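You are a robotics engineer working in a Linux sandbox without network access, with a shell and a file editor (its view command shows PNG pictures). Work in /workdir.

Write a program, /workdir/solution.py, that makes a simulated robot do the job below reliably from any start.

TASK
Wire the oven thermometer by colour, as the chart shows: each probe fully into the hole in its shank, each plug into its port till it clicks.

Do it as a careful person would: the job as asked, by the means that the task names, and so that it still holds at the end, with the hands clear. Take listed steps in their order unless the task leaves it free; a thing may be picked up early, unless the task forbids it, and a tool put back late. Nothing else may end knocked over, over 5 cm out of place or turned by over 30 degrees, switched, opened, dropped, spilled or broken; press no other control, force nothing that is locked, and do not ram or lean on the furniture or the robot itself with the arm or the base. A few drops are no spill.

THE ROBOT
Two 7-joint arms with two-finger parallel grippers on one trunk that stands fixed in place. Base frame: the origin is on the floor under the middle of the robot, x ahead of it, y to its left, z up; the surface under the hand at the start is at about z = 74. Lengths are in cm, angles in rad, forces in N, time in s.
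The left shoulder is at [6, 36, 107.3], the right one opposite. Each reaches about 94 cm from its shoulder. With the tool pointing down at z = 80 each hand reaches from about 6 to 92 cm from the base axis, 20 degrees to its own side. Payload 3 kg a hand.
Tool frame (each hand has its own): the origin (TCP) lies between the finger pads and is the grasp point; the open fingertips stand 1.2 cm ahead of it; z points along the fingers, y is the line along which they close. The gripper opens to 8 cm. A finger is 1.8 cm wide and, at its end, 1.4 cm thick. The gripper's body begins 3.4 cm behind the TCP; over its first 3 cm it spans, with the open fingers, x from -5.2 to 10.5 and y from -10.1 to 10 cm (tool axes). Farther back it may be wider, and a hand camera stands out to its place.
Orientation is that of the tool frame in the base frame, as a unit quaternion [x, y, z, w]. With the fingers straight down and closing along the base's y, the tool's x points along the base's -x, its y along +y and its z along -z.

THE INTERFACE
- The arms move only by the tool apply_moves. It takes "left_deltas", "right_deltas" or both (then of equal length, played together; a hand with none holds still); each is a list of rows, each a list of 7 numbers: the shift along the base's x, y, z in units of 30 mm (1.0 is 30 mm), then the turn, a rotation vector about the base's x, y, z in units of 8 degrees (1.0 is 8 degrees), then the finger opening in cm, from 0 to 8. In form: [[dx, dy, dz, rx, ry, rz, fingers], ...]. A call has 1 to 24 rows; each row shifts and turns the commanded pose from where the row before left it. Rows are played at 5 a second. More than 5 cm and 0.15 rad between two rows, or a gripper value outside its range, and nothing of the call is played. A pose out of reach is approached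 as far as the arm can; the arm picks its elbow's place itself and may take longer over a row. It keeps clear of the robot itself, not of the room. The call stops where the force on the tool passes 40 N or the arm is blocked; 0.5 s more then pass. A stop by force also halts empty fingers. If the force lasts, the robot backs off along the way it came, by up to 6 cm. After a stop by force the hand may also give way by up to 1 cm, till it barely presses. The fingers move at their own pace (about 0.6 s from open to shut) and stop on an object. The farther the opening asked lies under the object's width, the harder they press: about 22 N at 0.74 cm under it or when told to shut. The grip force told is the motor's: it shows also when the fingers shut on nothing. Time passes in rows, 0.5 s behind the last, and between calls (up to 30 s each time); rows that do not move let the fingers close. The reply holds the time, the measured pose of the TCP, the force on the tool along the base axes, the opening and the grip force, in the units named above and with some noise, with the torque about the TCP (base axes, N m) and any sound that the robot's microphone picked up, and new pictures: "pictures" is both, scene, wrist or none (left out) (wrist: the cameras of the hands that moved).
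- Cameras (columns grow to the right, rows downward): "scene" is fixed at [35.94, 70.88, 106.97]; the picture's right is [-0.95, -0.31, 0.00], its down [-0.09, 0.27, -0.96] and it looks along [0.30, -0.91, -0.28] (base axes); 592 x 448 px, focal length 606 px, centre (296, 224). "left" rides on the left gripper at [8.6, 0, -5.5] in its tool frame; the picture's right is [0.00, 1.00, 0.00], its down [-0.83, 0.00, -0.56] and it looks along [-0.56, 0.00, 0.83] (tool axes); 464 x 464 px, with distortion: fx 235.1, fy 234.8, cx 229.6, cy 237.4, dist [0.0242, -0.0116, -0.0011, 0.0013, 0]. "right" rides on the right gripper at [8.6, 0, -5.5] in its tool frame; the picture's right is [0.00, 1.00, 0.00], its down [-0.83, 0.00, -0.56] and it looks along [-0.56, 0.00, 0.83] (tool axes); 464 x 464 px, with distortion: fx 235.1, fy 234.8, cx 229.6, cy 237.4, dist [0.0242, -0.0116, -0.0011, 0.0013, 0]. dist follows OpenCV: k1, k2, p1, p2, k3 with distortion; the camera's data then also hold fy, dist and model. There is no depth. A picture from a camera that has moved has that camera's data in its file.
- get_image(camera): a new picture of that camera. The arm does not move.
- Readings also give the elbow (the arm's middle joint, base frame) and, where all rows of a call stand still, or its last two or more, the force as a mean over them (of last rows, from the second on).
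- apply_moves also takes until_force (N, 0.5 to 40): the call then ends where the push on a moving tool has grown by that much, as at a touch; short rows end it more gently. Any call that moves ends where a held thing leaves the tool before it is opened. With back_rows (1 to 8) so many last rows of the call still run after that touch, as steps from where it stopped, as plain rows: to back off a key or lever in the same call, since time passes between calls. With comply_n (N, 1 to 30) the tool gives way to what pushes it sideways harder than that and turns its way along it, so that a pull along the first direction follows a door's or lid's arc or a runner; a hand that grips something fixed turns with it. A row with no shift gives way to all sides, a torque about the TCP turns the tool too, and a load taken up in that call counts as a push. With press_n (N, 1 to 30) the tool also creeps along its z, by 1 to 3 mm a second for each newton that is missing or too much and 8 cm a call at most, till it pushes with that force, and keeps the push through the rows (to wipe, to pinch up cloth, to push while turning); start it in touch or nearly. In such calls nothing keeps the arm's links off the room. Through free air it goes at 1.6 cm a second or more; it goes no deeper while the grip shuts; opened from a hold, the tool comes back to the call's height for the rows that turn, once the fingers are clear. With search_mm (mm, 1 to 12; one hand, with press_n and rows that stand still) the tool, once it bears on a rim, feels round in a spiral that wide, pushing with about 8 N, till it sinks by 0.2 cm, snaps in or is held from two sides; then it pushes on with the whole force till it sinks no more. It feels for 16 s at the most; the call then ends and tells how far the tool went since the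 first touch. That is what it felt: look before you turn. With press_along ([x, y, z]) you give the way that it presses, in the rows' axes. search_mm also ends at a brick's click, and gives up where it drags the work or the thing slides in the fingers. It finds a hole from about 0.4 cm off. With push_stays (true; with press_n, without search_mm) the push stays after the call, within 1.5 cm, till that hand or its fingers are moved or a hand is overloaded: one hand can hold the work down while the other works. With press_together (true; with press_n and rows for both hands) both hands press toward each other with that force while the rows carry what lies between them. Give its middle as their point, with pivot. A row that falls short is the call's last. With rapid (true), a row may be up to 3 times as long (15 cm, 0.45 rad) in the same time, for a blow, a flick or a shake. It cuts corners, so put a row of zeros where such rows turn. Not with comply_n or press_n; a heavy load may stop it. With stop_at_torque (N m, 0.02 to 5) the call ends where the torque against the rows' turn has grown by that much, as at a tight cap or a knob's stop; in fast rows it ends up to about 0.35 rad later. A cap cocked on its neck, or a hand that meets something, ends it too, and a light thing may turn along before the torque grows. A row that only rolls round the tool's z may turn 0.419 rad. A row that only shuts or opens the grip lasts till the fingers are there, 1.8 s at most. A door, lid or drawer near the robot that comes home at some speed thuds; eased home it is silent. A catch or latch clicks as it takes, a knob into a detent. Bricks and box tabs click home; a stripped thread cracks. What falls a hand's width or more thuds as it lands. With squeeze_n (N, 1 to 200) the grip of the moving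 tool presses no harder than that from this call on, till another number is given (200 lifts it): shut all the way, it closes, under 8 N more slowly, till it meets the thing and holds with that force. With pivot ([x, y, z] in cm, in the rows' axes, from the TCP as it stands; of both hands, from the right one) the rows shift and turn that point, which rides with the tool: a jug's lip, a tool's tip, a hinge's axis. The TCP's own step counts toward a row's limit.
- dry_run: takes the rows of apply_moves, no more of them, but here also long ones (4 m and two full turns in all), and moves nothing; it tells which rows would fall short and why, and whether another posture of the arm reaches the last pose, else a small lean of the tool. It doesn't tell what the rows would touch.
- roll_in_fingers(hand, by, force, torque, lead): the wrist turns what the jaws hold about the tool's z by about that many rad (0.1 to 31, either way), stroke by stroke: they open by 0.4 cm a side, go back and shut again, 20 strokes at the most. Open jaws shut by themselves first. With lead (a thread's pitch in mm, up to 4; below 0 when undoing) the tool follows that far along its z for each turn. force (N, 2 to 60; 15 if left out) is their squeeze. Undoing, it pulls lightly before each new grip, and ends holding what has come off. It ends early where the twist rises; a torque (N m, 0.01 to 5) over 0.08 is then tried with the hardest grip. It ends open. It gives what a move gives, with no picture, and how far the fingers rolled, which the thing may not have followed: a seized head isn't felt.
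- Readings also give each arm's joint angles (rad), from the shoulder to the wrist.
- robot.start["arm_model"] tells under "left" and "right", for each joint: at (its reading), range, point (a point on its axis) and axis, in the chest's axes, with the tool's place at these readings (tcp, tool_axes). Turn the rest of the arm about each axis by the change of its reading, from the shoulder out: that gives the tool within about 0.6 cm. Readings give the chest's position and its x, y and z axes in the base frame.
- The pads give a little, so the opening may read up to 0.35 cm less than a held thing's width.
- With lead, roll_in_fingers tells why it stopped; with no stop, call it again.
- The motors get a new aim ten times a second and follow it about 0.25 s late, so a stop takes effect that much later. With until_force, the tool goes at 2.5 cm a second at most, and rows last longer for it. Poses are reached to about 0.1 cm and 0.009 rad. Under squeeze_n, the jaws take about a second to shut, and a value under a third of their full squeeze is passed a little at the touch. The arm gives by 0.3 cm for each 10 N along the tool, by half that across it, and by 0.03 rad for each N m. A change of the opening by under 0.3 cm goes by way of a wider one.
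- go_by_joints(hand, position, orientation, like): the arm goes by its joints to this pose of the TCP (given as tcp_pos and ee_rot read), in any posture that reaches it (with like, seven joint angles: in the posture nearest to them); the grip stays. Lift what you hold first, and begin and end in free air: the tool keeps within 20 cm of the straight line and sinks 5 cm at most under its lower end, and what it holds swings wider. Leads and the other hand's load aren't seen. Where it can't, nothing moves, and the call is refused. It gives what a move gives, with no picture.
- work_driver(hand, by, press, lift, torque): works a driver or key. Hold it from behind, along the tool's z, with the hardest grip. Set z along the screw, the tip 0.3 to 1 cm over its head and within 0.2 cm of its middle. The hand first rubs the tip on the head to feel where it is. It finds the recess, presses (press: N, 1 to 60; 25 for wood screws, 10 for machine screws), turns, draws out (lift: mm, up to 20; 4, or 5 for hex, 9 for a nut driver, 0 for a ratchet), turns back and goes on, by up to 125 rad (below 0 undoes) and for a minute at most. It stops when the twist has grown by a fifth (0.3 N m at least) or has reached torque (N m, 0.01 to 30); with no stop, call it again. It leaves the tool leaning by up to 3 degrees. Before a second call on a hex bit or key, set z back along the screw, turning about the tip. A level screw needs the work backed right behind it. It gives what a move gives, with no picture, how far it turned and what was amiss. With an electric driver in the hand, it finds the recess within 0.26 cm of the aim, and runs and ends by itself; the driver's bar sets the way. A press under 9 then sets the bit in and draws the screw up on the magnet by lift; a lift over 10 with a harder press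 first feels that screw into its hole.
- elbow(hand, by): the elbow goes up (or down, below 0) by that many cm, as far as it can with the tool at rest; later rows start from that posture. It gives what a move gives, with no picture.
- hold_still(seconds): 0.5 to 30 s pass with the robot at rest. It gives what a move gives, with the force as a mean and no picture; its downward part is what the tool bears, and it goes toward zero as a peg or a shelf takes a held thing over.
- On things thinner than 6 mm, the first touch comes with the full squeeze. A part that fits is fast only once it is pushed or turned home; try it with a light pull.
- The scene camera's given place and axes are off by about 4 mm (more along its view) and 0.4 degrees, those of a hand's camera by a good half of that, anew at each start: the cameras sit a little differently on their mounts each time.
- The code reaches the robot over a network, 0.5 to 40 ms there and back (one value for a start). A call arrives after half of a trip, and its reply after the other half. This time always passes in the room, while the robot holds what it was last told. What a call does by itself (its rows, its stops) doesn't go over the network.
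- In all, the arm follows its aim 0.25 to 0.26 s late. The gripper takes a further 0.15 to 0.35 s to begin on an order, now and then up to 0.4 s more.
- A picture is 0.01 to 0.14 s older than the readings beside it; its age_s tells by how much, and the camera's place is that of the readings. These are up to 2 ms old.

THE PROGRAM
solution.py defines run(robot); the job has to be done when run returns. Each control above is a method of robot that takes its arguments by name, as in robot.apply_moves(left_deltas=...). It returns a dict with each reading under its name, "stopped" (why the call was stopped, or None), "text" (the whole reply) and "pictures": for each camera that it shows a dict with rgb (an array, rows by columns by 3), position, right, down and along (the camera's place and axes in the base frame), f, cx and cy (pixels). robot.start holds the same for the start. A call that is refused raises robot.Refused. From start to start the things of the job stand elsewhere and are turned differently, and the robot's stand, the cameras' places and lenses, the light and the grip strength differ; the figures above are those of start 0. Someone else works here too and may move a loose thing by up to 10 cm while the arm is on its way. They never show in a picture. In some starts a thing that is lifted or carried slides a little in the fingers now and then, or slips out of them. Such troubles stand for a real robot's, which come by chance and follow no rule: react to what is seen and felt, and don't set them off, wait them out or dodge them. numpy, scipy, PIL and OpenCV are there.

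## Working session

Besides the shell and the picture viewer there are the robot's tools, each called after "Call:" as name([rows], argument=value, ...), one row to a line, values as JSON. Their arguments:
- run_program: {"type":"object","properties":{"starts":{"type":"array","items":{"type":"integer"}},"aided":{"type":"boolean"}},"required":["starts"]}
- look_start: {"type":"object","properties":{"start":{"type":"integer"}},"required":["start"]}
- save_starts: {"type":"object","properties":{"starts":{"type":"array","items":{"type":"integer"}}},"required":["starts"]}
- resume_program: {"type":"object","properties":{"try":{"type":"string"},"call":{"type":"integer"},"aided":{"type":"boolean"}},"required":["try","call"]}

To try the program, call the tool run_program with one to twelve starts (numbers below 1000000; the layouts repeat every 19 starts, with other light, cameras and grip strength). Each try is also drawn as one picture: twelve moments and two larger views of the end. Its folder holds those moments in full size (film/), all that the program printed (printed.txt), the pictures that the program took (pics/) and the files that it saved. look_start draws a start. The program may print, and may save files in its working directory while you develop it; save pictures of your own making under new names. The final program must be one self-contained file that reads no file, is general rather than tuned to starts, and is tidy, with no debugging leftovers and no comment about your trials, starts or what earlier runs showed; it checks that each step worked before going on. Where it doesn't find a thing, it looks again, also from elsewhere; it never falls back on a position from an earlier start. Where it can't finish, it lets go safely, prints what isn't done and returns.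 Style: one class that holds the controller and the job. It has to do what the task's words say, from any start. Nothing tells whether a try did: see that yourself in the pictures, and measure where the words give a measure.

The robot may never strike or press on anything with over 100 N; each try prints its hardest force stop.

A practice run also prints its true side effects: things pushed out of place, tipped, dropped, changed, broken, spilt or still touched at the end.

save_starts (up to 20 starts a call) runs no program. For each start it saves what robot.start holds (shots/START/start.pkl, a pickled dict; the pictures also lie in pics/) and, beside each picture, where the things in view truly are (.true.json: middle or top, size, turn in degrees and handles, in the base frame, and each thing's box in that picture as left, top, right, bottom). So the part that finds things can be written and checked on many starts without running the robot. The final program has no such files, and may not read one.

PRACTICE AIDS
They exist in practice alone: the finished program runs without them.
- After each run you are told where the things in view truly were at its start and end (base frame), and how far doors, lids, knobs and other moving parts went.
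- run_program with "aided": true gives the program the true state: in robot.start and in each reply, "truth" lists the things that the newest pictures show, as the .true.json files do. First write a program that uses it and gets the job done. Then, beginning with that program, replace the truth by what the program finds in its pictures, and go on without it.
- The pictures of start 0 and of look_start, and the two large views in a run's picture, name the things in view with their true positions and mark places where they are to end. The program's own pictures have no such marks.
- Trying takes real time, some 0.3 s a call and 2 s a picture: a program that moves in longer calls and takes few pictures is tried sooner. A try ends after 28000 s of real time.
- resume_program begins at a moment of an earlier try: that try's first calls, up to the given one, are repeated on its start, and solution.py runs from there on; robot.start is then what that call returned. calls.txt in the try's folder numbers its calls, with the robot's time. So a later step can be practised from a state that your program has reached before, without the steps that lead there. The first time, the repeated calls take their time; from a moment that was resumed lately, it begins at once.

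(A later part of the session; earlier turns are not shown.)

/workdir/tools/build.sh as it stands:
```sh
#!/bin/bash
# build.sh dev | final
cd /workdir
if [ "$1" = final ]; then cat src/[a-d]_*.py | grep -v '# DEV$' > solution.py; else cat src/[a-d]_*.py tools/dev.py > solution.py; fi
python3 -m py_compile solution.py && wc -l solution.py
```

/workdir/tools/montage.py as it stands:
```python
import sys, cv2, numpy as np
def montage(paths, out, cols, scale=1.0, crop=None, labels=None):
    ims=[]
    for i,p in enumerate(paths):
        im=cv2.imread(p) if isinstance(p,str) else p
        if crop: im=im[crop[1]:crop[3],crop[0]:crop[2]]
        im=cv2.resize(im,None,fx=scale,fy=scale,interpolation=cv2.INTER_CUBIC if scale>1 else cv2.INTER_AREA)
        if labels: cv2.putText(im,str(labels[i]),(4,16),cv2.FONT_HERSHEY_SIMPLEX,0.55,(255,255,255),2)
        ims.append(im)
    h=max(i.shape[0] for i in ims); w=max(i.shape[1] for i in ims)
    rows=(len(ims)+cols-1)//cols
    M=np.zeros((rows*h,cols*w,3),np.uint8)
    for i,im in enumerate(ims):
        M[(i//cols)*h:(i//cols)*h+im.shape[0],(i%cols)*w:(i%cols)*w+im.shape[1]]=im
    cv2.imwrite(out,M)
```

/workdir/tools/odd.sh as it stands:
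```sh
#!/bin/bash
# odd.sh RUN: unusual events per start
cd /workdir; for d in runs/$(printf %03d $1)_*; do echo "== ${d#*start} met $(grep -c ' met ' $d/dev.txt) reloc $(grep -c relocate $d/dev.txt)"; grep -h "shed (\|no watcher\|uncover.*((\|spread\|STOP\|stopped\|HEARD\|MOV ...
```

```bash
cd /workdir && tools/odd.sh 36 | cut -c1-220 | head -90; grep -h "unreached\|short\|posture" runs/036_*/dev.txt | cut -c1-200 | head -40
```

```text
== 232 met 9 reloc 3
== 233 met 8 reloc 4
== 234 met 8 reloc 2
[208 368s] RESULT yellow plug True False
== 235 met 8 reloc 6
[147 269s] shed ((1.40 7.79) (inf -10.21))
== 236 met 10 reloc 4
== 237 met 8 reloc 7
== 238 met 9 reloc 1
== 239 met 8 reloc 5
== 247 met 8 reloc 3
== 249 met 8 reloc 2
[159 292s] RESULT green probe True False
[191 346s] RESULT yellow plug True False
== 266 met 8 reloc 20
[257 456s] CAUGHT
[288 516s] CAUGHT
[328 592s] CAUGHT
[362 656s] CAUGHT
[504 913s] review ((red probe))
== 268 met 8 reloc 5
[99 182s] posture left (1.94 0.56 -1.90 2.41 0.62 1.03 -0.37)
[189 339s] posture right (1.79 0.73 -1.86 2.40 0.78 1.14 -0.55)
[248 441s] posture left (-2.10 0.30 2.21 2.44 -0.30 0.91 0.33)
[109 200s] posture left (2.08 0.41 -2.04 2.42 0.45 0.96 -0.27)
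[136 248s] short right ([ 53.79 -37.57  77.35] 53.47 -44.64) ([ 53.95 -36.96  77.42] 52.91 -44.30) (0.04 0.65 0.12 1.99 -0.62 1.21 -0.33)
[184 335s] posture right (1.78 0.79 -1.84 2.38 0.83 1.19 -0.56)
[244 434s] posture left (-2.23 0.27 2.31 2.44 -0.24 0.90 0.25)
[200 359s] short left ([64.43 -1.8  78.06] -62.44 48.28) ([64.49 -1.83 78.98] -62.05 48.70) (-0.21 1.10 0.77 1.96 -0.15 -0.27 -0.91)
[198 358s] posture right (1.53 0.78 -1.82 2.36 0.83 1.18 -0.79)
[343 606s] posture right (-2.01 0.51 1.90 2.39 -0.58 1.01 0.28)
[96 179s] posture left (2.23 0.29 -2.24 2.43 0.29 0.92 -0.21)
[212 375s] posture right (1.88 0.70 -1.85 2.38 0.76 1.13 -0.44)
[272 474s] posture left (-2.33 0.26 2.35 2.44 -0.23 0.90 0.19)
[342 595s] short right ([46.6  -0.17 96.23] 15 22) ([46.97 -0.69 95.93] 17.89 24.31) (0.96 0.36 -0.14 1.86 2.85 -0.57 -2.41)
[344 597s] short right ([ 52.   -30.32 101.  ] 0 0) ([47.17 -2.35 96.03] 17.56 23.16) (0.90 0.34 -0.12 1.89 2.88 -0.57 -2.46)
[344 597s] posture right (0.90 0.34 -0.12 1.89 2.88 -0.57 -2.46)
[110 204s] posture left (1.94 0.57 -1.87 2.39 0.65 1.05 -0.35)
[196 359s] posture right (1.74 0.76 -1.85 2.39 0.81 1.16 -0.60)
[278 500s] posture left (-2.22 0.24 2.37 2.43 -0.21 0.90 0.29)
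[110 200s] posture left (-2.16 0.37 2.02 2.40 -0.41 0.95 0.13)
[227 410s] posture left (-2.40 0.25 2.25 2.42 -0.24 0.90 0.01)
[287 513s] posture right (2.32 0.26 -2.05 2.37 0.28 0.92 0.08)
[187 346s] posture right (1.79 0.75 -1.85 2.39 0.80 1.15 -0.56)
[169 310s] posture right (1.66 0.81 -1.84 2.38 0.85 1.19 -0.69)
[160 295s] posture right (1.93 0.77 -1.80 2.34 0.83 1.18 -0.36)
[232 418s] posture left (-2.42 0.25 2.32 2.43 -0.23 0.90 0.06)
[102 187s] short right ([ 73.81 -15.07  93.66] 0 -20) ([ 73.97 -15.05  93.08] 0.13 -20.15) (0.21 0.96 0.11 0.91 0.01 1.61 0.29)
[170 308s] posture right (1.65 0.82 -1.84 2.38 0.86 1.21 -0.70)
[266 474s] short right ([ 54.05 -24.34  79.46] 4.39 0) ([ 54.3  -23.84  79.18] 4.70 0.35) (0.15 0.41 0.09 2.39 -0.10 0.35 0.23)
[106 200s] posture left (1.97 0.34 -2.11 2.42 0.37 0.93 -0.40)
[205 385s] posture right (1.94 0.72 -1.80 2.34 0.78 1.14 -0.33)
[264 487s] posture left (-2.36 0.27 2.26 2.43 -0.26 0.91 0.07)
```

```bash
cd /workdir && sed -n '/^\[135/,/^\[16[0-2]/p' runs/036_start249/dev.txt | cut -c1-200; ls runs/036_start249/pics | tr '\n' ' ' | cut -c1-2500; cat tools/pics.py
```

```text
[135 250s] found green probe 0 0.97 [ 41.27 -22.55  74.63] 16.96  crowding [0.04 0.05 0.02 0.01] flat True handy True
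[140 256s] took 1.17 0.84 [1.53 0.03 2.89] [0.71 0.01 0.71] 
[142 258s] carry 17.16 5.71 19
[146 267s] watch 29 102 6.12
[149 276s] fitheld (0.69 0.50 0.81 [-0.   -0.02  0.07] )
[149 276s] held 0.69 45.38 3.05 1.17
[149 276s] trace 0.17 [-3.5 -3.5 -3.5 -3.5 -3.5 -3.5]
[149 276s] socket 0.90 [-0.01  0.03  0.  ]
[152 279s] aimed [-0.01  0.    0.36]
[153 282s] met [0.01 0.01] 1.40 [-0.8 -0.9  0.6]
[154 286s] pushed [0.03 0.01] 3.41 True [ 0.6 -0.8  4.9]
[155 287s] ease [1.8 0.2 4.7]
[157 289s] ease [0.1 0.3 2.2]
[159 292s] RESULT green probe True False
[160 295s] posture right (1.93 0.77 -1.80 2.34 0.83 1.18 -0.36)
000_left.json 000_left.png 000_right.json 000_right.png 000_scene.json 000_scene.png 005_left.json 005_left.png 007_left.json 007_left.png 010_left.json 010_left.png 012_left.json 012_left.png 015_left.json 015_left.png 017_left.json 017_left.png 021_right.json 021_right.png 024_right.json 024_right.png 026_right.json 026_right.png 029_right.json 029_right.png 031_right.json 031_right.png 034_right.json 034_right.png 038_left.json 038_left.png 041_left.json 041_left.png 043_left.json 043_left.png 050_left.json 050_left.png 056_left.json 056_left.png 060_right.json 060_right.png 073_left.json 073_left.png 075_left.json 075_left.png 078_left.json 078_left.png 083_left.json 083_left.png 090_left.json 090_left.png 093_right.json 093_right.png 110_right.json 110_right.png 112_right.json 112_right.png 114_right.json 114_right.png 117_right.json 117_right.png 123_right.json 123_right.png 130_right.json 130_right.png 133_left.json 133_left.png 147_right.json 147_right.png 149_right.json 149_right.png 152_right.json 152_right.png 165_right.json 165_right.png 171_right.json 171_right.png 176_right.json 176_right.png 180_left.json 180_left.png 197_left.json 197_left.png 199_left.json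 199_left.png 201_left.json 201_left.png 203_left.json 203_left.png 209_left.json 209_left.png 213_left.json 213_left.png 216_right.json 216_right.png 229_left.json 229_left.png 232_left.json 232_left.png 234_left.json 234_left.png 247_left.json 247_left.png 252_left.json 252_left.png 257_left.json 257_left.png 260_right.json 260_right.png 275_right.json 275_right.png 277_right.json 277_right.png 279_right.json 279_right.png 282_right.json 282_right.png 287_right.json 287_right.png 291_right.json 291_right.png 294_left.json 294_left.png 306_right.json 306_right.png 309_right.json 309_right.png 314_right.json 314_right.png 318_right.json 318_right.png 321_left.json 321_left.png 334_right.json 334_right.png 
# pics.py RUN START LO HI [cols] [size]: the program's own pictures of a try (also of the final build)
import sys,glob,os,cv2
sys.path.insert(0,'/workdir/tools')
from montage import montage
r,s,lo,hi=map(int,sys.argv[1:5]); cols=int(sys.argv[5]) if len(sys.argv)>5 else 6; size=int(sys.argv[6]) if len(sys.argv)>6 else 250
F=[f for f in sorted(glob.glob(f'/workdir/runs/{r:03d}_start{s}/pics/*.png')) if lo<=int(os.path.basename(f)[:3])<=hi]
montage([cv2.resize(cv2.imread(f)[::-1,::-1],(size,size),interpolation=cv2.INTER_AREA) for f in F],'/workdir/view/a.png',cols,1.0,None,labels=[os.path.basename(f)[:5] for f in F])
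print(len(F))
```

```bash
cd /workdir && python tools/pics.py 36 249 171 203 3 464
```

```text
7
```

View /workdir/view/a.png

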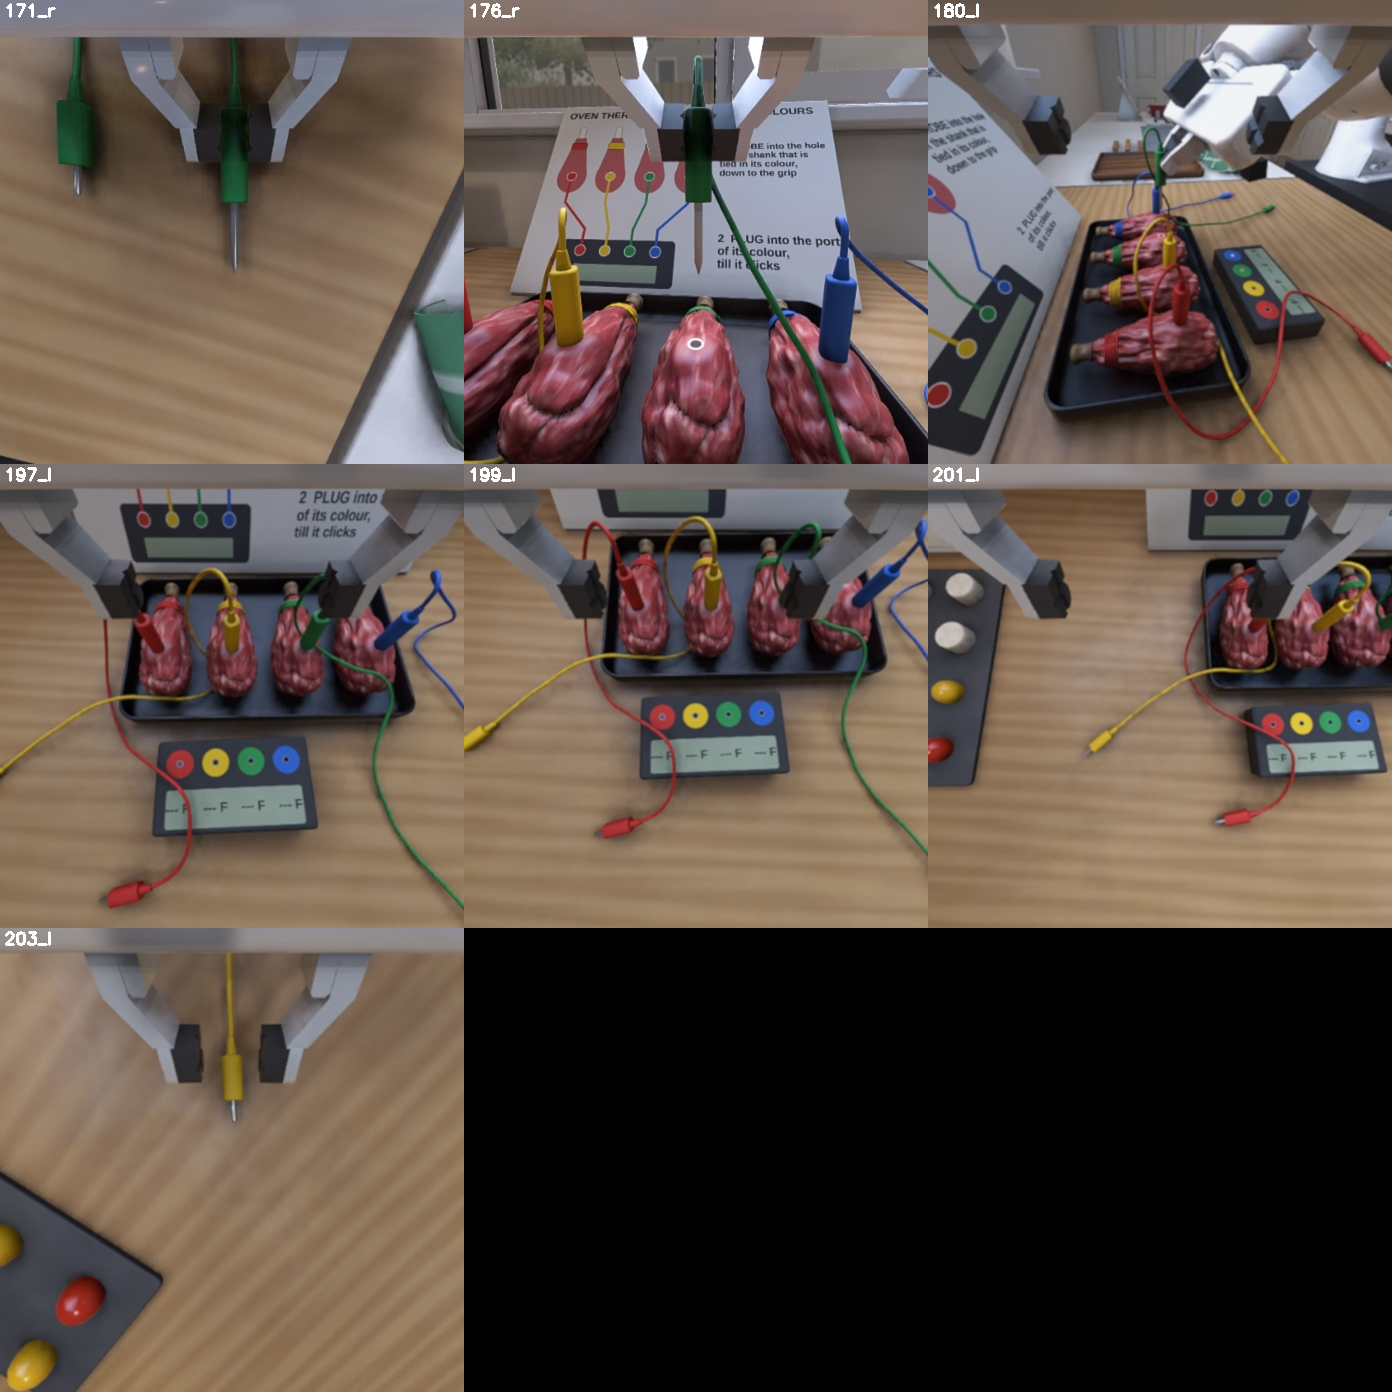

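```bash
cd /workdir && cat tools/resume.py; cat tools/dev.py | head -70; sed -n 170,200p runs/036_start249/calls.txt | cut -c1-160
```

```text
# resume.py RUN START CALL 'code': dev build whose run() restores the logged state and executes code (job, held = last held peg)
import sys; A=sys.argv[1:]
exec(open('/workdir/tools/replay.py').read())
import base64,zlib,subprocess
d,L=load(int(A[0]),int(A[1])); call=int(A[2]); J,e=job_at(L,call)
st={k:v for k,v in vars(J).items() if k not in('robot','reading','map_grid','clutter_gap','cord_gap')}
st['mount']={h:[x for x in L if x['cam']==h][-1]['mount'] for h in HANDS}
W=[x for x in L if 'watch' in x]; w=min(W,key=lambda x:abs(x['call']-call))
hand=other_hand(w['cam']); held=in_tool(w['watch'],np.array(w['read'][hand+'_tcp_pos']),Rotation.from_quat(w['read'][hand+'_ee_rot']).as_matrix())
S0=pickle.load(open('/workdir/shots/0/start.pkl','rb'))
blob=base64.b64encode(zlib.compress(pickle.dumps((st,held,J.map_grid[240,240],{h:S0[h+'_joint angles'] for h in HANDS})))).decode()
subprocess.run(['/workdir/tools/build.sh','dev'])
s=open('/workdir/solution.py').read()
code='\n'.join('        '+l for l in A[3].split('\n'))
s=s.replace('        job.work()\n',f'''        import base64, zlib, __main__
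        st, held, mid, home = pickle.loads(zlib.decompress(base64.b64decode("{blob}")))
        vars(job).update(st); job.map_grid = level_grid(mid, 60, job.MAP_STEP); job.taken = held
        job.clutter_gap, job.cord_gap = (cv2.distanceTransform((~m).astype(np.uint8), cv2.DIST_L2, 5) * job.MAP_STEP for m in (job.clutter, job.cords.any(-1)))
        job.reading = dict(robot.start)
        for h in HANDS:
            job.opening[h] = 0.0 if job.reading[h + "_finger_force"] > 5 else round(job.reading[h + "_grip_width"], 1) - 0.1; robot.start[h + "_joint angles"] = home[h]
        globals()["CAP"] += job.reading["time"]
{code}
''')
open('/workdir/solution.py','w').write(s)


# ======================================================================== development only
import pickle, time, traceback, sys
np.set_printoptions(precision=2, suppress=True, linewidth=220)
DEV = SimpleNamespace(log=[], truth={}, calls=0, job=None, out=None, maps=0)
CAP = 1500
def dev_held(job, hand, view, peg):
    DEV.log[-1]['held'] = peg
def dev_watch(job, hand, held):
    tcp, axes = job.tcp(hand), job.axes(hand)
    DEV.log[-1]['watch'] = changed(held, shoulder=tcp + axes @ held.shoulder, way=axes @ held.way)
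def _fmt(a):
    if isinstance(a, (float, np.floating)): return f"{a:.2f}"
    if isinstance(a, (tuple, list)): return "(" + " ".join(_fmt(x) for x in a) + ")"
    return str(a)
def dev(*a):
    t = DEV.job.reading["time"] if DEV.job else 0
    DEV.out.write(f"[{DEV.calls} {t:.0f}s] " + " ".join(_fmt(x) for x in a) + "\n"); DEV.out.flush()
def dev_view(job, hand, reply):
    DEV.log.append(dict(call=DEV.calls, tag=sys._getframe(2).f_code.co_name + "<" + sys._getframe(3).f_code.co_name, cam=hand, pic=reply["pictures"][hand], truth=reply.get("truth"),
                        read={k: v for k, v in reply.items() if k not in ("pictures", "text", "truth")}, mount=job.mount[hand].copy(),
                        table=job.table, ports=job.ports and {k: v.copy() for k, v in job.ports.items()}, holes=job.holes and {k: v.copy() for k, v in job.holes.items()}, seated=set(job.seated), lying=dict(job.lying)))
def dev_error(peg):
    t = DEV.truth.get(peg.colour + " " + peg.kind)
    if t is None: return ""
    c = peg.shoulder - peg.way * (0.7 if peg.kind == "probe" else 1.1)
    return f"err{c - t['centre']} tilt{t['tilt']} yaw{t['yaw']}"
def dev_calibrated(job):
    dev("calibrated table", job.table, job.row()[0], np.array(list(job.holes.values())).ravel())
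def dev_map(job, view):
    im = np.ascontiguousarray(sample(view, view.rgb, job.map_grid)[..., ::-1].astype(np.uint8))
    im[job.clutter] = im[job.clutter] // 2 + np.array([100, 0, 100], np.uint8); c = job.cords.any(-1); im[c] = im[c] // 2 + 120
    for p in job.lying.values():
        a, b = [tuple(((p.shoulder + p.way * k - job.map_grid[0, 0])[:2] / job.MAP_STEP).astype(int)) for k in (METAL[p.kind], -GRIP[p.kind])]
        cv2.line(im, a, b, (0, 0, 0), 1)
    cv2.imwrite(f"map_{DEV.calls:03d}.jpg", im)
class Spy:
    def __init__(s, robot): s._r = robot
    def __getattr__(s, name):
        f = getattr(s._r, name)
        if name in ("start", "Refused"): return f
        def call(**kw):
            DEV.calls += 1
            if DEV.job.reading['time'] > CAP: raise RuntimeError('time cap')
            rep = f(**kw)
            if rep.get("truth") is not None and rep.get("pictures"):
                for t in rep["truth"]:
                    o = DEV.truth.get(t["name"])
                    if o and "centre" in t and any(k in t["name"] for k in ("shank", "thermometer")) and distance(o["centre"], t["centre"]) > 0.6: dev("MOVED", t["name"], np.subtract(t["centre"], o["centre"]))
                    DEV.truth[t["name"]] = t
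            if rep.get("stopped") and "until_force" not in kw and "press_n" not in kw: dev("STOP", rep["stopped"][:200])
            heard = [l for l in rep["text"].split("\n") if "heard" in l]
            if heard and "snap" not in heard[0]: dev("HEARD", heard)
            return rep
        return call
def run(robot):
    DEV.out = open("dev.txt", "w")
    DEV.job = job = Wiring(Spy(robot))
    try:
        job.work()
    except Exception:
        print(traceback.format_exc()[-300:]); DEV.out.write(traceback.format_exc())
    finally:
        dev("end cpu", time.process_time())
        pickle.dump(DEV.log, open("log.pkl", "wb"))
170 314.0 s dry_run
171 315.7 s apply_moves
172 317.7 s apply_moves
173 319.0 s apply_moves
174 319.8 s apply_moves
175 320.7 s apply_moves
176 320.8 s dry_run
177 325.3 s apply_moves
178 326.1 s apply_moves
179 326.1 s dry_run
180 329.0 s apply_moves
181 329.8 s apply_moves
182 332.7 s apply_moves
183 334.9 s apply_moves
184 335.7 s apply_moves
185 336.4 s apply_moves
186 337.1 s apply_moves
187 339.1 s apply_moves
188 341.6 s apply_moves
189 342.6 s apply_moves
190 343.9 s apply_moves
191 345.5 s apply_moves
192 349.6 s apply_moves
193 350.3 s apply_moves
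194 352.3 s apply_moves
195 353.0 s apply_moves
196 356.2 s apply_moves
197 356.9 s apply_moves
198 358.4 s dry_run
199 362.8 s apply_moves
200 364.5 s apply_moves
```

```bash
cd /workdir && cat src/b_vision.py
```

```text
# ------------------------------------------------------------------------------------------------------ pictures

def make_view(picture, tcp, axes, opening, mount):
    """A hand camera's picture with its geometry, how strongly each pixel shows each colour, and what the hand hides."""
    rgb = np.ascontiguousarray(picture["rgb"], np.float32)
    red, green, blue = np.moveaxis(np.log(cv2.GaussianBlur(rgb, (0, 0), 0.6) + 8), -1, 0)
    a, b = red - green, green - blue
    tints = {"red": (a - 0.7 * np.abs(b) - 0.15) / 0.85, "yellow": np.minimum(b - 1.5 * a, a + b - 0.3) / 0.7,
             "green": np.minimum(-a, b - 0.5 * a) / 0.8, "blue": (np.minimum(-a, -b) + 0.15) / 0.75}
    given = Rotation.from_matrix(np.column_stack([picture[name] for name in ("right", "down", "along")]))
    view = SimpleNamespace(
        rgb=rgb, warmth=a + b, tint={colour: np.clip(tints[colour], 0, 1) for colour in COLOURS},
        tcp=tcp, tool=axes, given=given.as_matrix(), dist=np.asarray(picture.get("dist", np.zeros(5)), float),
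        focal=np.array([picture["f"], picture.get("fy", picture["f"])]),
        centre=np.array([picture["cx"], picture["cy"]]))
    set_mount(view, mount)
    view.seen = np.ones(rgb.shape[:2], np.float32)
    body = [(x, y, -3.4) for x in (-1.9, 2.1) for y in np.linspace(-10, 10, 9)]
    for part in (body, finger_corners(opening, -1), finger_corners(opening, 1)):
        hide(view, tcp + np.array(part) @ axes.T)
    return view


def finger_corners(opening, side):
    return np.array([(x * wide, side * (opening / 2 + y), z) for x in (-1, 1)
                     for wide, y, z in ((1.0, -0.05, 1.3), (1.0, 1.55, 1.3), (1.3, 0.2, -3.4), (1.4, 2.9, -3.4))])


def hide(view, corners):
    cv2.fillConvexPoly(view.seen, cv2.convexHull(np.round(project(view, corners)).astype(np.int32)), 0)


def set_mount(view, mount):
    """Places the camera by its mount's error: a shift and a twist in the camera's own axes."""
    view.eye = view.tcp + view.given @ (CAMERA_PLACE @ CAMERA_AXES + mount[:3])
    view.axes = view.given @ Rotation.from_rotvec(mount[3:]).as_matrix()


def project(view, points):
    local = (points - view.eye) @ view.axes
    depth = np.maximum(local[..., 2], 0.05)
    x, y = np.clip(local[..., 0] / depth, -1.6, 1.6), np.clip(local[..., 1] / depth, -1.6, 1.6)
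    k1, k2, p1, p2, k3 = view.dist
    r2 = x * x + y * y
    gain = 1 + r2 * (k1 + r2 * (k2 + r2 * k3))
    bent = [x * gain + 2 * p1 * x * y + p2 * (r2 + 2 * x * x), y * gain + p1 * (r2 + 2 * y * y) + 2 * p2 * x * y]
    return view.centre + view.focal * np.stack(bent, -1)


def sample(view, image, points):
    """What `image`, a layer of the view, shows at these points; zero outside the picture."""
    pixels = project(view, points).astype(np.float32)
    rows = pixels.reshape(-1, pixels.shape[-2] if pixels.ndim > 1 else 1, 2)
    values = cv2.remap(image, rows, None, cv2.INTER_LINEAR, borderMode=cv2.BORDER_CONSTANT)
    return values.reshape(pixels.shape[:-1] + image.shape[2:])


def thin_tint(view, colour, near):
    """How strongly each pixel shows something of this colour that is no wider than a peg near this place."""
    size = int(1.8 * view.focal[0] / distance(view.eye, near)) | 1
    tint = np.maximum(view.tint[colour], 0.3 if colour == "blue" else 0)
    return cv2.morphologyEx(tint, cv2.MORPH_TOPHAT, np.ones((size, size), np.uint8))


def ring_filter(inner, outer, step, size):
    count = int(np.ceil(size / step))
    radius = np.hypot(*np.mgrid[-count:count + 1, -count:count + 1]) * step
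    ring = ((radius >= inner) & (radius <= outer)).astype(np.float32)
    return ring / ring.sum()


def peaks(score, apart, least, most):
    """Rows and columns of the highest local maxima."""
    rows, columns = np.nonzero((score >= cv2.dilate(score, np.ones((2 * apart + 1,) * 2, np.uint8))) & (score > least))
    found = []
    for i in np.argsort(-score[rows, columns]):
        if all(max(abs(rows[i] - r), abs(columns[i] - c)) > apart for r, c in found):
            found.append((rows[i], columns[i]))
        if len(found) == most:
            break
    return found


# ---------------------------------------------------------------------------------------------- ports and holes

def row_pose(places):
    """The middle and direction of a row of four places, and the rank of each along it."""
    middle = places.mean(0)
    way = np.linalg.svd(places - middle)[2][0]
    way = way if way[1] > 0 else -way
    return middle, yaw_of(way), np.argsort(np.argsort(places @ way))


def row_places(middle, yaw, ranks, pitch=PORT_PITCH):
    return middle + np.outer(ranks - 1.5, heading(yaw)) * pitch


def by_colour(places):
    return np.array([places[colour] for colour in COLOURS])


def find_ports(view, table):
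    """Searches the whole view for the row of four coloured discs; gives each colour's port, or None."""
    step = 0.2
    grid = level_grid([*view.eye[:2], table + PORT_HEIGHT], 42, step)
    seen = sample(view, view.seen, grid)
    kernel = ring_filter(0.7, 1.0, step, 1.7) - ring_filter(1.4, 1.7, step, 1.7)
    discs = [cv2.filter2D(sample(view, view.tint[colour], grid) * seen, -1, kernel) for colour in COLOURS]
    spots = [[(grid[cell], disc[cell]) for cell in peaks(disc, 5, 0.15, 6)] for disc in discs]
    best, ports = 0, None
    for row in itertools.product(*spots):
        places = np.array([place for place, _ in row])
        ideal = row_places(*row_pose(places))
        score = sum(value for _, value in row)
        if np.abs(ideal - places).max() < 0.55 and score > best:
            best, ports = score, dict(zip(COLOURS, ideal))
    return ports


def fit_disc(view, colour, middle):
    """The middle of a port's disc from its rim, and the share of the rim that was clear."""
    outward = heading(np.arange(0, 360, 6.0))
    design = np.column_stack([outward[:, :2], np.ones(len(outward))])
    middle, radius, clear = middle.copy(), PORT_RADIUS, 0.0
    for half in (0.5, 0.36, 0.33):
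        points = middle + outward[:, None] * (radius + np.linspace(-half, half, 33))[:, None]
        rgb, tint = sample(view, view.rgb, points), sample(view, view.tint[colour], points)
        inside, outside = rgb[:, :3].mean(1), rgb[:, -3:].mean(1)
        contrast = inside - outside
        share = np.einsum("ntc,nc->n", rgb - outside[:, None], contrast) / ((contrast ** 2).sum(1) + 1) / rgb.shape[1]
        rim = (2 * share - 1) * half
        usable = (tint[:, :3].mean(1) > 0.3) & (contrast.max(1) > 25) & (sample(view, view.seen, points).min(1) > 0.5)
        if usable.sum() < 15:
            return middle, 0.0
        weight = usable.astype(float)
        for _ in range(6):
            shift = np.linalg.lstsq(design * weight[:, None], rim * weight, rcond=None)[0]
            error = rim - design @ shift
            weight = usable / (1 + (error / 0.05) ** 2)
        middle[:2] += shift[:2]
        radius = np.clip(radius + shift[2], PORT_RADIUS - 0.15, PORT_RADIUS + 0.15)
        clear = float(np.mean(usable & (np.abs(error) < 0.06)))
    return middle, clear


def hole_scores(view, middle, reach, step):
    """How well each point of a level square looks like a dark hole in a pale ring."""
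    count = int(round(0.62 / step))
    radius = np.hypot(*np.mgrid[-count:count + 1, -count:count + 1]) * step
    pattern = np.select([radius < HOLE_RADIUS, radius < RING_RADIUS], [0, 1], 0.3).astype(np.float32)
    pattern = cv2.GaussianBlur(pattern, (0, 0), 0.065 / step)
    grid = level_grid(middle, reach + count * step, step)
    green = np.ascontiguousarray(sample(view, view.rgb, grid)[..., 1])
    grid = grid[count:-count, count:-count]
    return grid, cv2.matchTemplate(green, pattern, cv2.TM_CCOEFF_NORMED) * (sample(view, view.seen, grid) > 0.5)


def fit_hole(view, guess, reach):
    """The middle of the hole nearest to the guess, and how well it matches."""
    step = 0.04
    grid, score = hole_scores(view, guess, reach, step)
    row, column = np.array(np.unravel_index(score[1:-1, 1:-1].argmax(), score[1:-1, 1:-1].shape)) + 1
    shift = [np.clip(0.5 * (low - high) / min(low - 2 * top + high, -1e-6), -1, 1) for low, top, high
             in (score[row, column - 1:column + 2], score[row - 1:row + 2, column])]
    return grid[row, column] + step * np.array([*shift, 0]), float(score[row, column])


def hole_spots(view, middle, reach):
    """The holes that the view shows in meat around this place, the plainest first."""
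    step = 0.08
    grid, score = hole_scores(view, middle, reach, step)
    meat = cv2.filter2D(sample(view, view.tint["red"], grid), -1, ring_filter(0.6, 1.3, step, 1.3))
    return [grid[cell] for cell in peaks((score * np.clip(meat / 0.12, 0, 1)).astype(np.float32), 6, HOLE_MATCH, 10)]


def find_holes(view, table, ports):
    """The places of the four holes in their row beside the thermometer, or None."""
    near = np.array([*np.mean(list(ports.values()), 0)[:2], table + HOLE_HEIGHT])
    spots = [spot for spot in hole_spots(view, near, 28) if distance(spot, near) > 6.5]
    rows = (np.array(row) for row in itertools.combinations(spots, 4))
    return next((row for row in rows if np.abs(row_places(*row_pose(row), HOLE_PITCH) - row).max() < 1.0), None)


def ties_shown(view, holes, back):
    """For each colour and hole: how plainly such a tie shows on the hole's shank, with the bone along `back`."""
    ties = holes + back * TIE_DISTANCE + UP * (TIE_HEIGHT - HOLE_HEIGHT)
    band = (ties[:, None, None] + np.linspace(-1.5, 1.5, 16)[:, None, None] * back
            + np.linspace(-0.6, 0.6, 5)[:, None] * np.cross(UP, back))
    shown = [np.ptp(sample(view, view.tint[colour], band).mean(2), axis=1) for colour in COLOURS]
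    return np.array(shown) * (sample(view, view.seen, band).min((1, 2)) > 0.5)


def name_holes(views, holes):
    """Gives each colour its hole, by the ties that these views show on the shanks."""
    back = heading(row_pose(holes)[1] - 90)
    shown = sum(ties_shown(view, holes, back) for view in views)
    return dict(zip(COLOURS, holes[linear_sum_assignment(shown, maximize=True)[1]]))


def find_moved_hole(view, colour, holes, back):
    """Searches around a hole's old place for one that is none of the others; of several, takes that with its tie."""
    spots = [spot for spot in hole_spots(view, holes[colour], 13)
             if all(distance(spot, holes[other]) > 2 for other in COLOURS if other != colour)]
    ways = heading(yaw_of(back) + np.arange(-24.0, 25, 8))
    return max(spots, default=holes[colour],
               key=lambda spot: max(ties_shown(view, spot[None], way)[COLOURS.index(colour), 0] for way in ways))


# ---------------------------------------------------------------------------------------------------------- pegs

def peg_rating(view, colour, kind, shoulders, ways, margin):
    """How well each pose's outline parts the colour from its surroundings: about 1 at the best, 0 for nothing."""
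    length = GRIP[kind]
    shoulders, ways = shoulders[:, None], ways[:, None]
    ray = unit(shoulders - ways * length / 2 - view.eye)
    side = unit(np.cross(ways, ray))
    deep = np.cross(side, ways)
    lengthwise = ways / np.maximum((deep * ray).sum(-1, keepdims=True), 0.4)
    tint = view.tint[colour]

    def contrast(points, outward):
        return (sample(view, tint, points - outward * margin) - sample(view, tint, points + outward * margin)).mean(1)

    def face(end, sign, offsets):
        offsets = np.array(offsets)[:, None]
        bulge = -sign * np.sign(((end - view.eye) * ways).sum(-1, keepdims=True)) * np.sqrt(RADIUS ** 2 - offsets ** 2)
        return end + side * offsets + deep * bulge

    spine = shoulders - ways * np.linspace(0.3, length - 0.3, 6)[:, None]
    flanks = np.array([contrast(spine + sign * side * RADIUS, sign * side) for sign in (-1, 1)])
    front = contrast(face(shoulders, 1, [-0.4, -0.25, 0.25, 0.4]), lengthwise)
    rear = face(shoulders - ways * length, -1, [-0.47, 0.47])
    beyond = np.array([0.5, 0.8, 1.1])[:, None]
    relief = sample(view, tint, shoulders - ways * (length + beyond)) - sample(view, tint, shoulders + ways * beyond)
    longer = sample(view, tint, np.concatenate([shoulders - ways * (length + 1.05) + side * [[-0.33], [0.33]],
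                                                shoulders + ways * 0.9 + side * [[-0.33], [0.33]]], 1))
    return (0.22 * flanks.mean(0) + 0.28 * flanks.min(0) + 0.22 * front + 0.16 * contrast(rear, -lengthwise)
            + 0.12 * relief.mean(1) - 0.45 * longer.reshape(-1, 2, 2).min(2).sum(1))


def edge_rating(view, colour, kind, shoulders, ways, margin):
    """How sharp the picture is along each pose's flanks, of grip and metal, where the first pose's aren't hidden."""
    shoulders, ways = shoulders[:, None], ways[:, None]
    side = unit(np.cross(ways, shoulders - view.eye))
    margin = max(margin - 0.1, 0.8 * distance(shoulders[0, 0], view.eye) / view.focal[0])
    spine = shoulders - ways * np.linspace(0.15, GRIP[kind] - 0.15, 16)[:, None]
    metal = shoulders + ways * np.linspace(0.4, METAL[kind] - 0.4, 10)[:, None]

    def sharpness(points, outward):
        inner, outer = (np.sqrt(sample(view, view.rgb, points + outward * by)) for by in (-margin, margin))
        step = np.linalg.norm(inner - outer, axis=-1)
        return step / (step + 3) * (sample(view, view.seen, points[0] + outward[0] * 0.1) > 0.5)

    rating = 0
    for outward in (side, -side):
        flank = spine + outward * (RADIUS - 0.02)
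        inner, outer = (sample(view, view.tint[colour], flank + outward * by) for by in (-margin - 0.1, margin + 0.15))
        rating += (np.clip(2.5 * inner, 0, 1) * np.clip(1.3 - 2 * outer, 0, 1) * sharpness(flank, outward)).mean(1)
        rating += 0.8 * sharpness(metal + outward * METAL_RADIUS, outward).mean(1)
    return rating / 2


def refine_peg(views, peg, freedoms, spread, rate=peg_rating):
    """Moves the peg by ever smaller random steps to where the views rate it best.

    Each freedom is a pair: a shift, and a turn (rotation vector) about the middle of the grip."""
    shifts, turns = (np.array(part, float) for part in zip(*freedoms))
    chance = np.random.default_rng(0)
    half = GRIP[peg.kind] / 2
    middle, way = peg.shoulder - peg.way * half, peg.way
    for size in spread * 0.72 ** np.arange(9):
        steps = chance.normal(size=(40 * max(3, len(freedoms)), len(freedoms))) * size
        steps[0] = 0
        middles, ways = middle + steps @ shifts, Rotation.from_rotvec(steps @ turns).apply(way)
        rating = np.mean([rate(view, peg.colour, peg.kind, middles + ways * half, ways,
                               max(0.14, 0.6 * size, 0.0075 * distance(middle, view.eye))) for view in views], 0)
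        top = np.argsort(-rating)[:6]
        middle, way = middles[top].mean(0), unit(ways[top].mean(0))
    return changed(peg, shoulder=middle + way * half, way=way, rating=float(rating[top].mean()))


def fit_held(own, aside, peg):
    """Places a held peg from the holding hand's view and the other hand's view from the side."""
    still, across = np.zeros(3), own.tool[:, 1]
    deep = np.cross(across, peg.way)
    in_pads = [(deep, still), (still, across * 0.4)]
    near_side = np.sign((aside.eye - own.tcp) @ across)
    hide(aside, own.tcp + finger_corners(2 * RADIUS, near_side) @ own.tool.T)
    peg = refine_peg([own, aside], peg, [(peg.way, still), *in_pads], 0.5)
    outline = peg.rating
    peg = refine_peg([own], peg, [(peg.way, still)], 0.2)
    peg = refine_peg([own, aside], peg, [*in_pads, (across * 0.5, still), (still, deep * 0.15)], 0.13, edge_rating)
    return changed(peg, outline=outline)


def find_pegs(view, colour, height, middle, reach):
    """All that looks like a level probe or plug of this colour at this height, the best first."""
    step = 0.15
    grid = level_grid([*middle[:2], height], reach, step)
    blobs = cv2.blur(sample(view, view.tint[colour], grid) * sample(view, view.seen, grid), (7, 7))
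    yaws, slides = (part.ravel() for part in np.meshgrid(np.arange(0, 360, 10.0), np.arange(-1.8, 1.9, 0.3)))
    ways, still = heading(yaws), np.zeros(3)
    level = [((1, 0, 0), still), ((0, 1, 0), still), (still, UP * 0.5)]
    found = []
    for cell in peaks(blobs, 7, 0.35, 80):
        for kind in KINDS:
            shoulders = grid[cell] + ways * (GRIP[kind] / 2 + slides)[:, None]
            rating = peg_rating(view, colour, kind, shoulders, ways, 0.35)
            best = rating.argmax()
            if rating[best] > 0.3:
                found.append(SimpleNamespace(colour=colour, kind=kind, shoulder=shoulders[best], way=ways[best],
                                             rating=rating[best]))
    found = sorted(found, key=lambda peg: -peg.rating)[:12]
    pegs = []
    for peg in sorted((refine_peg([view], peg, level, 0.25) for peg in found), key=lambda peg: -peg.rating):
        if all(axis_distance(other, grip_middle(peg)) > 0.9 for other in pegs):
            pegs.append(peg)
    return pegs


def cord_over(view, colour, socket, reach):
    """Whether a view from above shows a cord of this colour within this reach of the socket."""
    offsets = level_grid([0, 0, 0], reach, 0.1).reshape(-1, 3)
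    radius = np.linalg.norm(offsets, axis=1)
    near = socket + offsets[(radius > 0.5) & (radius < reach)]
    return np.sum(sample(view, thin_tint(view, colour, socket), near) > 0.35) > 10


def cord_aside(view, colour, socket):
    """How far to the left of the socket the held peg's cord runs down the holding hand's picture, if near."""
    ray = unit(socket - view.eye)
    left = unit(np.cross(UP, ray))
    rises, offsets = np.arange(-1, 4.6, 0.25), np.arange(-4, 4.05, 0.1)
    points = socket + rises[:, None, None] * np.cross(ray, left) + offsets[:, None] * left
    tint = sample(view, view.tint[colour], points)
    flanks = np.maximum(tint[:, :-10], tint[:, 10:])
    ridge = np.tanh(np.maximum(tint[:, 5:-5] - flanks, 0) / 0.15) * (tint[:, 5:-5] > (0.72 if colour == "red" else 0.4))
    through = -ridge
    for order in (1, -1):
        total = np.zeros(ridge.shape[1])
        for row in range(len(rises))[::order]:
            total = ridge[row] + maximum_filter1d(total, 5)
            through[row] += total
    path = offsets[5:-5][through.argmax(1)]
    dev("trace", through.max() / len(rises), path[[0, 4, 8, 12, 16, 20]])  # DEV
    return min(path[(rises > -0.3) & (rises < 1.1)], key=abs) if through.max() > 0.7 * len(rises) else np.inf


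def stands(view, colour, kind, socket):
    """Whether the view shows a peg's grip upright over the socket. From steep above, a port's disc would too; and as
    meat may pass for a red grip, an open hole must not show."""
    side = unit(np.cross(UP, socket - view.eye))
    heights = np.arange({"probe": 0.3, "plug": 1.7}[kind], GRIP[kind], 0.2)
    offsets = np.linspace(-0.8, 0.8, 9)[:, None, None] + np.array([-0.3, 0.3])[:, None]
    points = socket + side * offsets[..., None] + UP * heights[:, None]
    shown = (sample(view, view.tint[colour], points).min(1) > 0.3).mean(1).max()
    return shown > 0.5 and unit(view.eye - socket)[2] < 0.8 and fit_hole(view, socket, 2.5)[1] < HOLE_MATCH


def changed(peg, **fields):
    return SimpleNamespace(**{**vars(peg), **fields})


def grip_middle(peg):
    return peg.shoulder - peg.way * GRIP[peg.kind] / 2


def tip_of(peg):
    return peg.shoulder + peg.way * METAL[peg.kind]


def tail_of(peg):
    return peg.shoulder - peg.way * (GRIP[peg.kind] + RELIEF)


def axis_distance(peg, points):
    """How far the points are from the peg's axis, taken from its tip to the end of its relief."""
    along = np.clip((points - peg.shoulder) @ peg.way, -GRIP[peg.kind] - RELIEF, METAL[peg.kind])
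    return np.linalg.norm(points - peg.shoulder - along[..., None] * peg.way, axis=-1)
```

```bash
cd /workdir && sed -n 146,160p runs/036_start249/calls.txt; python tools/resume.py 36 249 149 'h="right"; yaw=job.pose(h)[1]
job.look(h)
for hh in (3,2,1):
    job.move(h, job.over_socket(held,yaw,hh), step=0.5); job.look(h)
job.aim(h,held,yaw); job.look(h)
for d in (0.4,0.9,1.4,1.8,2.1,2.4,2.6,2.8):
    job.shift(h,-UP*(job.tip_offset(h,held)[2]+d),step=0.15,until_force=6); job.rest(h,4); f=job.force(h); job.look(h)
    print(d, job.tip_offset(h,held).round(2), f, job.snapped)
for d in (2.5,2.0,1.4,0.5):
    job.shift(h,-UP*(job.tip_offset(h,held)[2]+d),step=0.15); job.rest(h,4); f=job.force(h); job.look(h)
    print(d, job.tip_offset(h,held).round(2), f, job.snapped)
'
```

```text
146 267.4 s dry_run
147 271.1 s apply_moves
148 271.9 s apply_moves
149 275.6 s apply_moves
150 277.6 s apply_moves
151 278.4 s apply_moves
152 279.1 s apply_moves
153 282.0 s apply_moves
154 286.0 s apply_moves
155 287.0 s apply_moves
156 287.7 s apply_moves
157 288.7 s apply_moves
158 290.2 s apply_moves
159 291.7 s apply_moves
160 295.2 s apply_moves
1657 solution.py
```

Call:
resume_program(try="036_start249", call=149)

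```text
start 249: the program ran to its end; ended at 326 s after 47 calls; force stops 0; side effects: green probe is still touched; picture: runs/037_start249/film.png
truly, at the start (base frame, cm): red probe lead middle [56.5, 25.4, 74.5]; red plug middle [43.8, 31.5, 74.6], turned 64.0 degrees; red probe middle [43.5, 27.2, 74.6], turned 64.0 degrees; yellow probe lead middle [68.1, 36.1, 74.2]; yellow plug middle [54.2, 31.3, 74.6], turned 116.0 degrees; yellow probe middle [57.4, 28.4, 74.6], turned 116.0 degrees; green probe lead middle [56.6, -14.3, 74.2]; green plug middle [41.9, -15.2, 74.6], turned 101.0 degrees; green probe middle [44.2, -18.8, 74.6], turned 101.0 degrees; blue probe lead middle [68.4, -24.2, 74.2]; blue plug middle [54.9, -18.1, 74.6], turned 73.0 degrees; blue probe middle [55.3, -22.4, 74.6], turned 73.0 degrees; red tomato half middle [53.5, 50.3, 75.7], turned 90.0 degrees; yellow tomato half middle [60.1, 50.3, 75.7], turned 90.0 degrees; red-tied lamb shank middle [69.1, 15.6, 77.2], turned 1.0 degrees; oven thermometer middle [54.5, 8.4, 75.6], turned -88.0 degrees
truly, at the end (base frame, cm): red probe lead middle [60.3, 17.4, 78.5]; red plug middle [46.1, 17.2, 74.9], turned 17.0 degrees; red probe middle [66.0, 15.4, 80.6], turned 111.0 degrees; yellow probe lead middle [64.1, 16.4, 78.3]; yellow plug middle [54.2, 32.4, 74.6], turned -140.0 degrees; yellow probe middle [66.1, 8.6, 80.6], turned 113.0 degrees; green probe lead middle [58.5, -3.7, 79.0]; green plug middle [40.5, -13.2, 74.6], turned -57.0 degrees; green probe middle [66.3, 1.8, 83.9], turned 96.0 degrees; blue probe lead middle [64.8, -13.5, 77.9]; blue plug middle [47.8, -21.4, 74.7], turned 108.0 degrees; blue probe middle [66.3, -5.0, 80.6], turned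 78.0 degrees; green-tied lamb shank middle [69.4, 1.9, 79.4], turned 1.0 degrees; blue-tied lamb shank middle [69.4, -4.9, 77.2], turned 2.0 degrees; yellow-tied lamb shank middle [69.2, 8.8, 77.2], turned 1.0 degrees; roasting tin middle [69.0, 5.3, 75.4], turned -89.0 degrees
0.4 [-0.01  0.05 -0.41] [ 0.5  0.2 -0.8] False
0.9 [ 0.02  0.03 -0.93] [-0.7  0.4  0. ] False
1.4 [-0.    0.04 -1.34] [-0.7  0.4  0.2] False
1.8 [-0.    0.01 -1.78] [ 0.7 -0.2  0.4] False
2.1 [ 0.    0.02 -2.11] [ 0.2 -0.4  2.8] False
2.4 [-0.01  0.01 -2.28] [0.2 0.  4.5] False
2.6 [-0.02  0.04 -2.59] [1.7 0.  4.6] False
2.8 [-0.05  0.02 -2.76] [0.5 0.7 4.8] False
2.5 [-0.06  0.03 -2.72] [ 0.3  0.4 -2.7] False
2.0 [ 0.04  0.03 -2.01] [-0.1  0.2 -1.9] False
1.4 [-0.02  0.03 -1.49] [ 0.7 -0.6 -2.3] False
0.5 [ 0.07  0.02 -0.42] [-0.3  0.3 -2.4] False
```

```bash
cd /workdir && python - <<'E'
import sys,glob,os,cv2
sys.path.insert(0,'/workdir/tools')
from montage import montage
F=[f for f in sorted(glob.glob('/workdir/runs/037_start249/pics/*right.png'))]
print([os.path.basename(f) for f in F])
montage([cv2.resize(cv2.imread(f)[::-1,::-1][40:400,110:360],None,fx=1.1,fy=1.1) for f in F[-17:]],'/workdir/view/a.png',6,1.0,None,labels=[os.path.basename(f)[:5] for f in F[-17:]])
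E
```

```text
['183_right.png', '185_right.png', '187_right.png', '189_right.png', '194_right.png', '197_right.png', '200_right.png', '203_right.png', '207_right.png', '210_right.png', '213_right.png', '216_right.png', '219_right.png', '223_right.png', '226_right.png', '229_right.png', '232_right.png']
```

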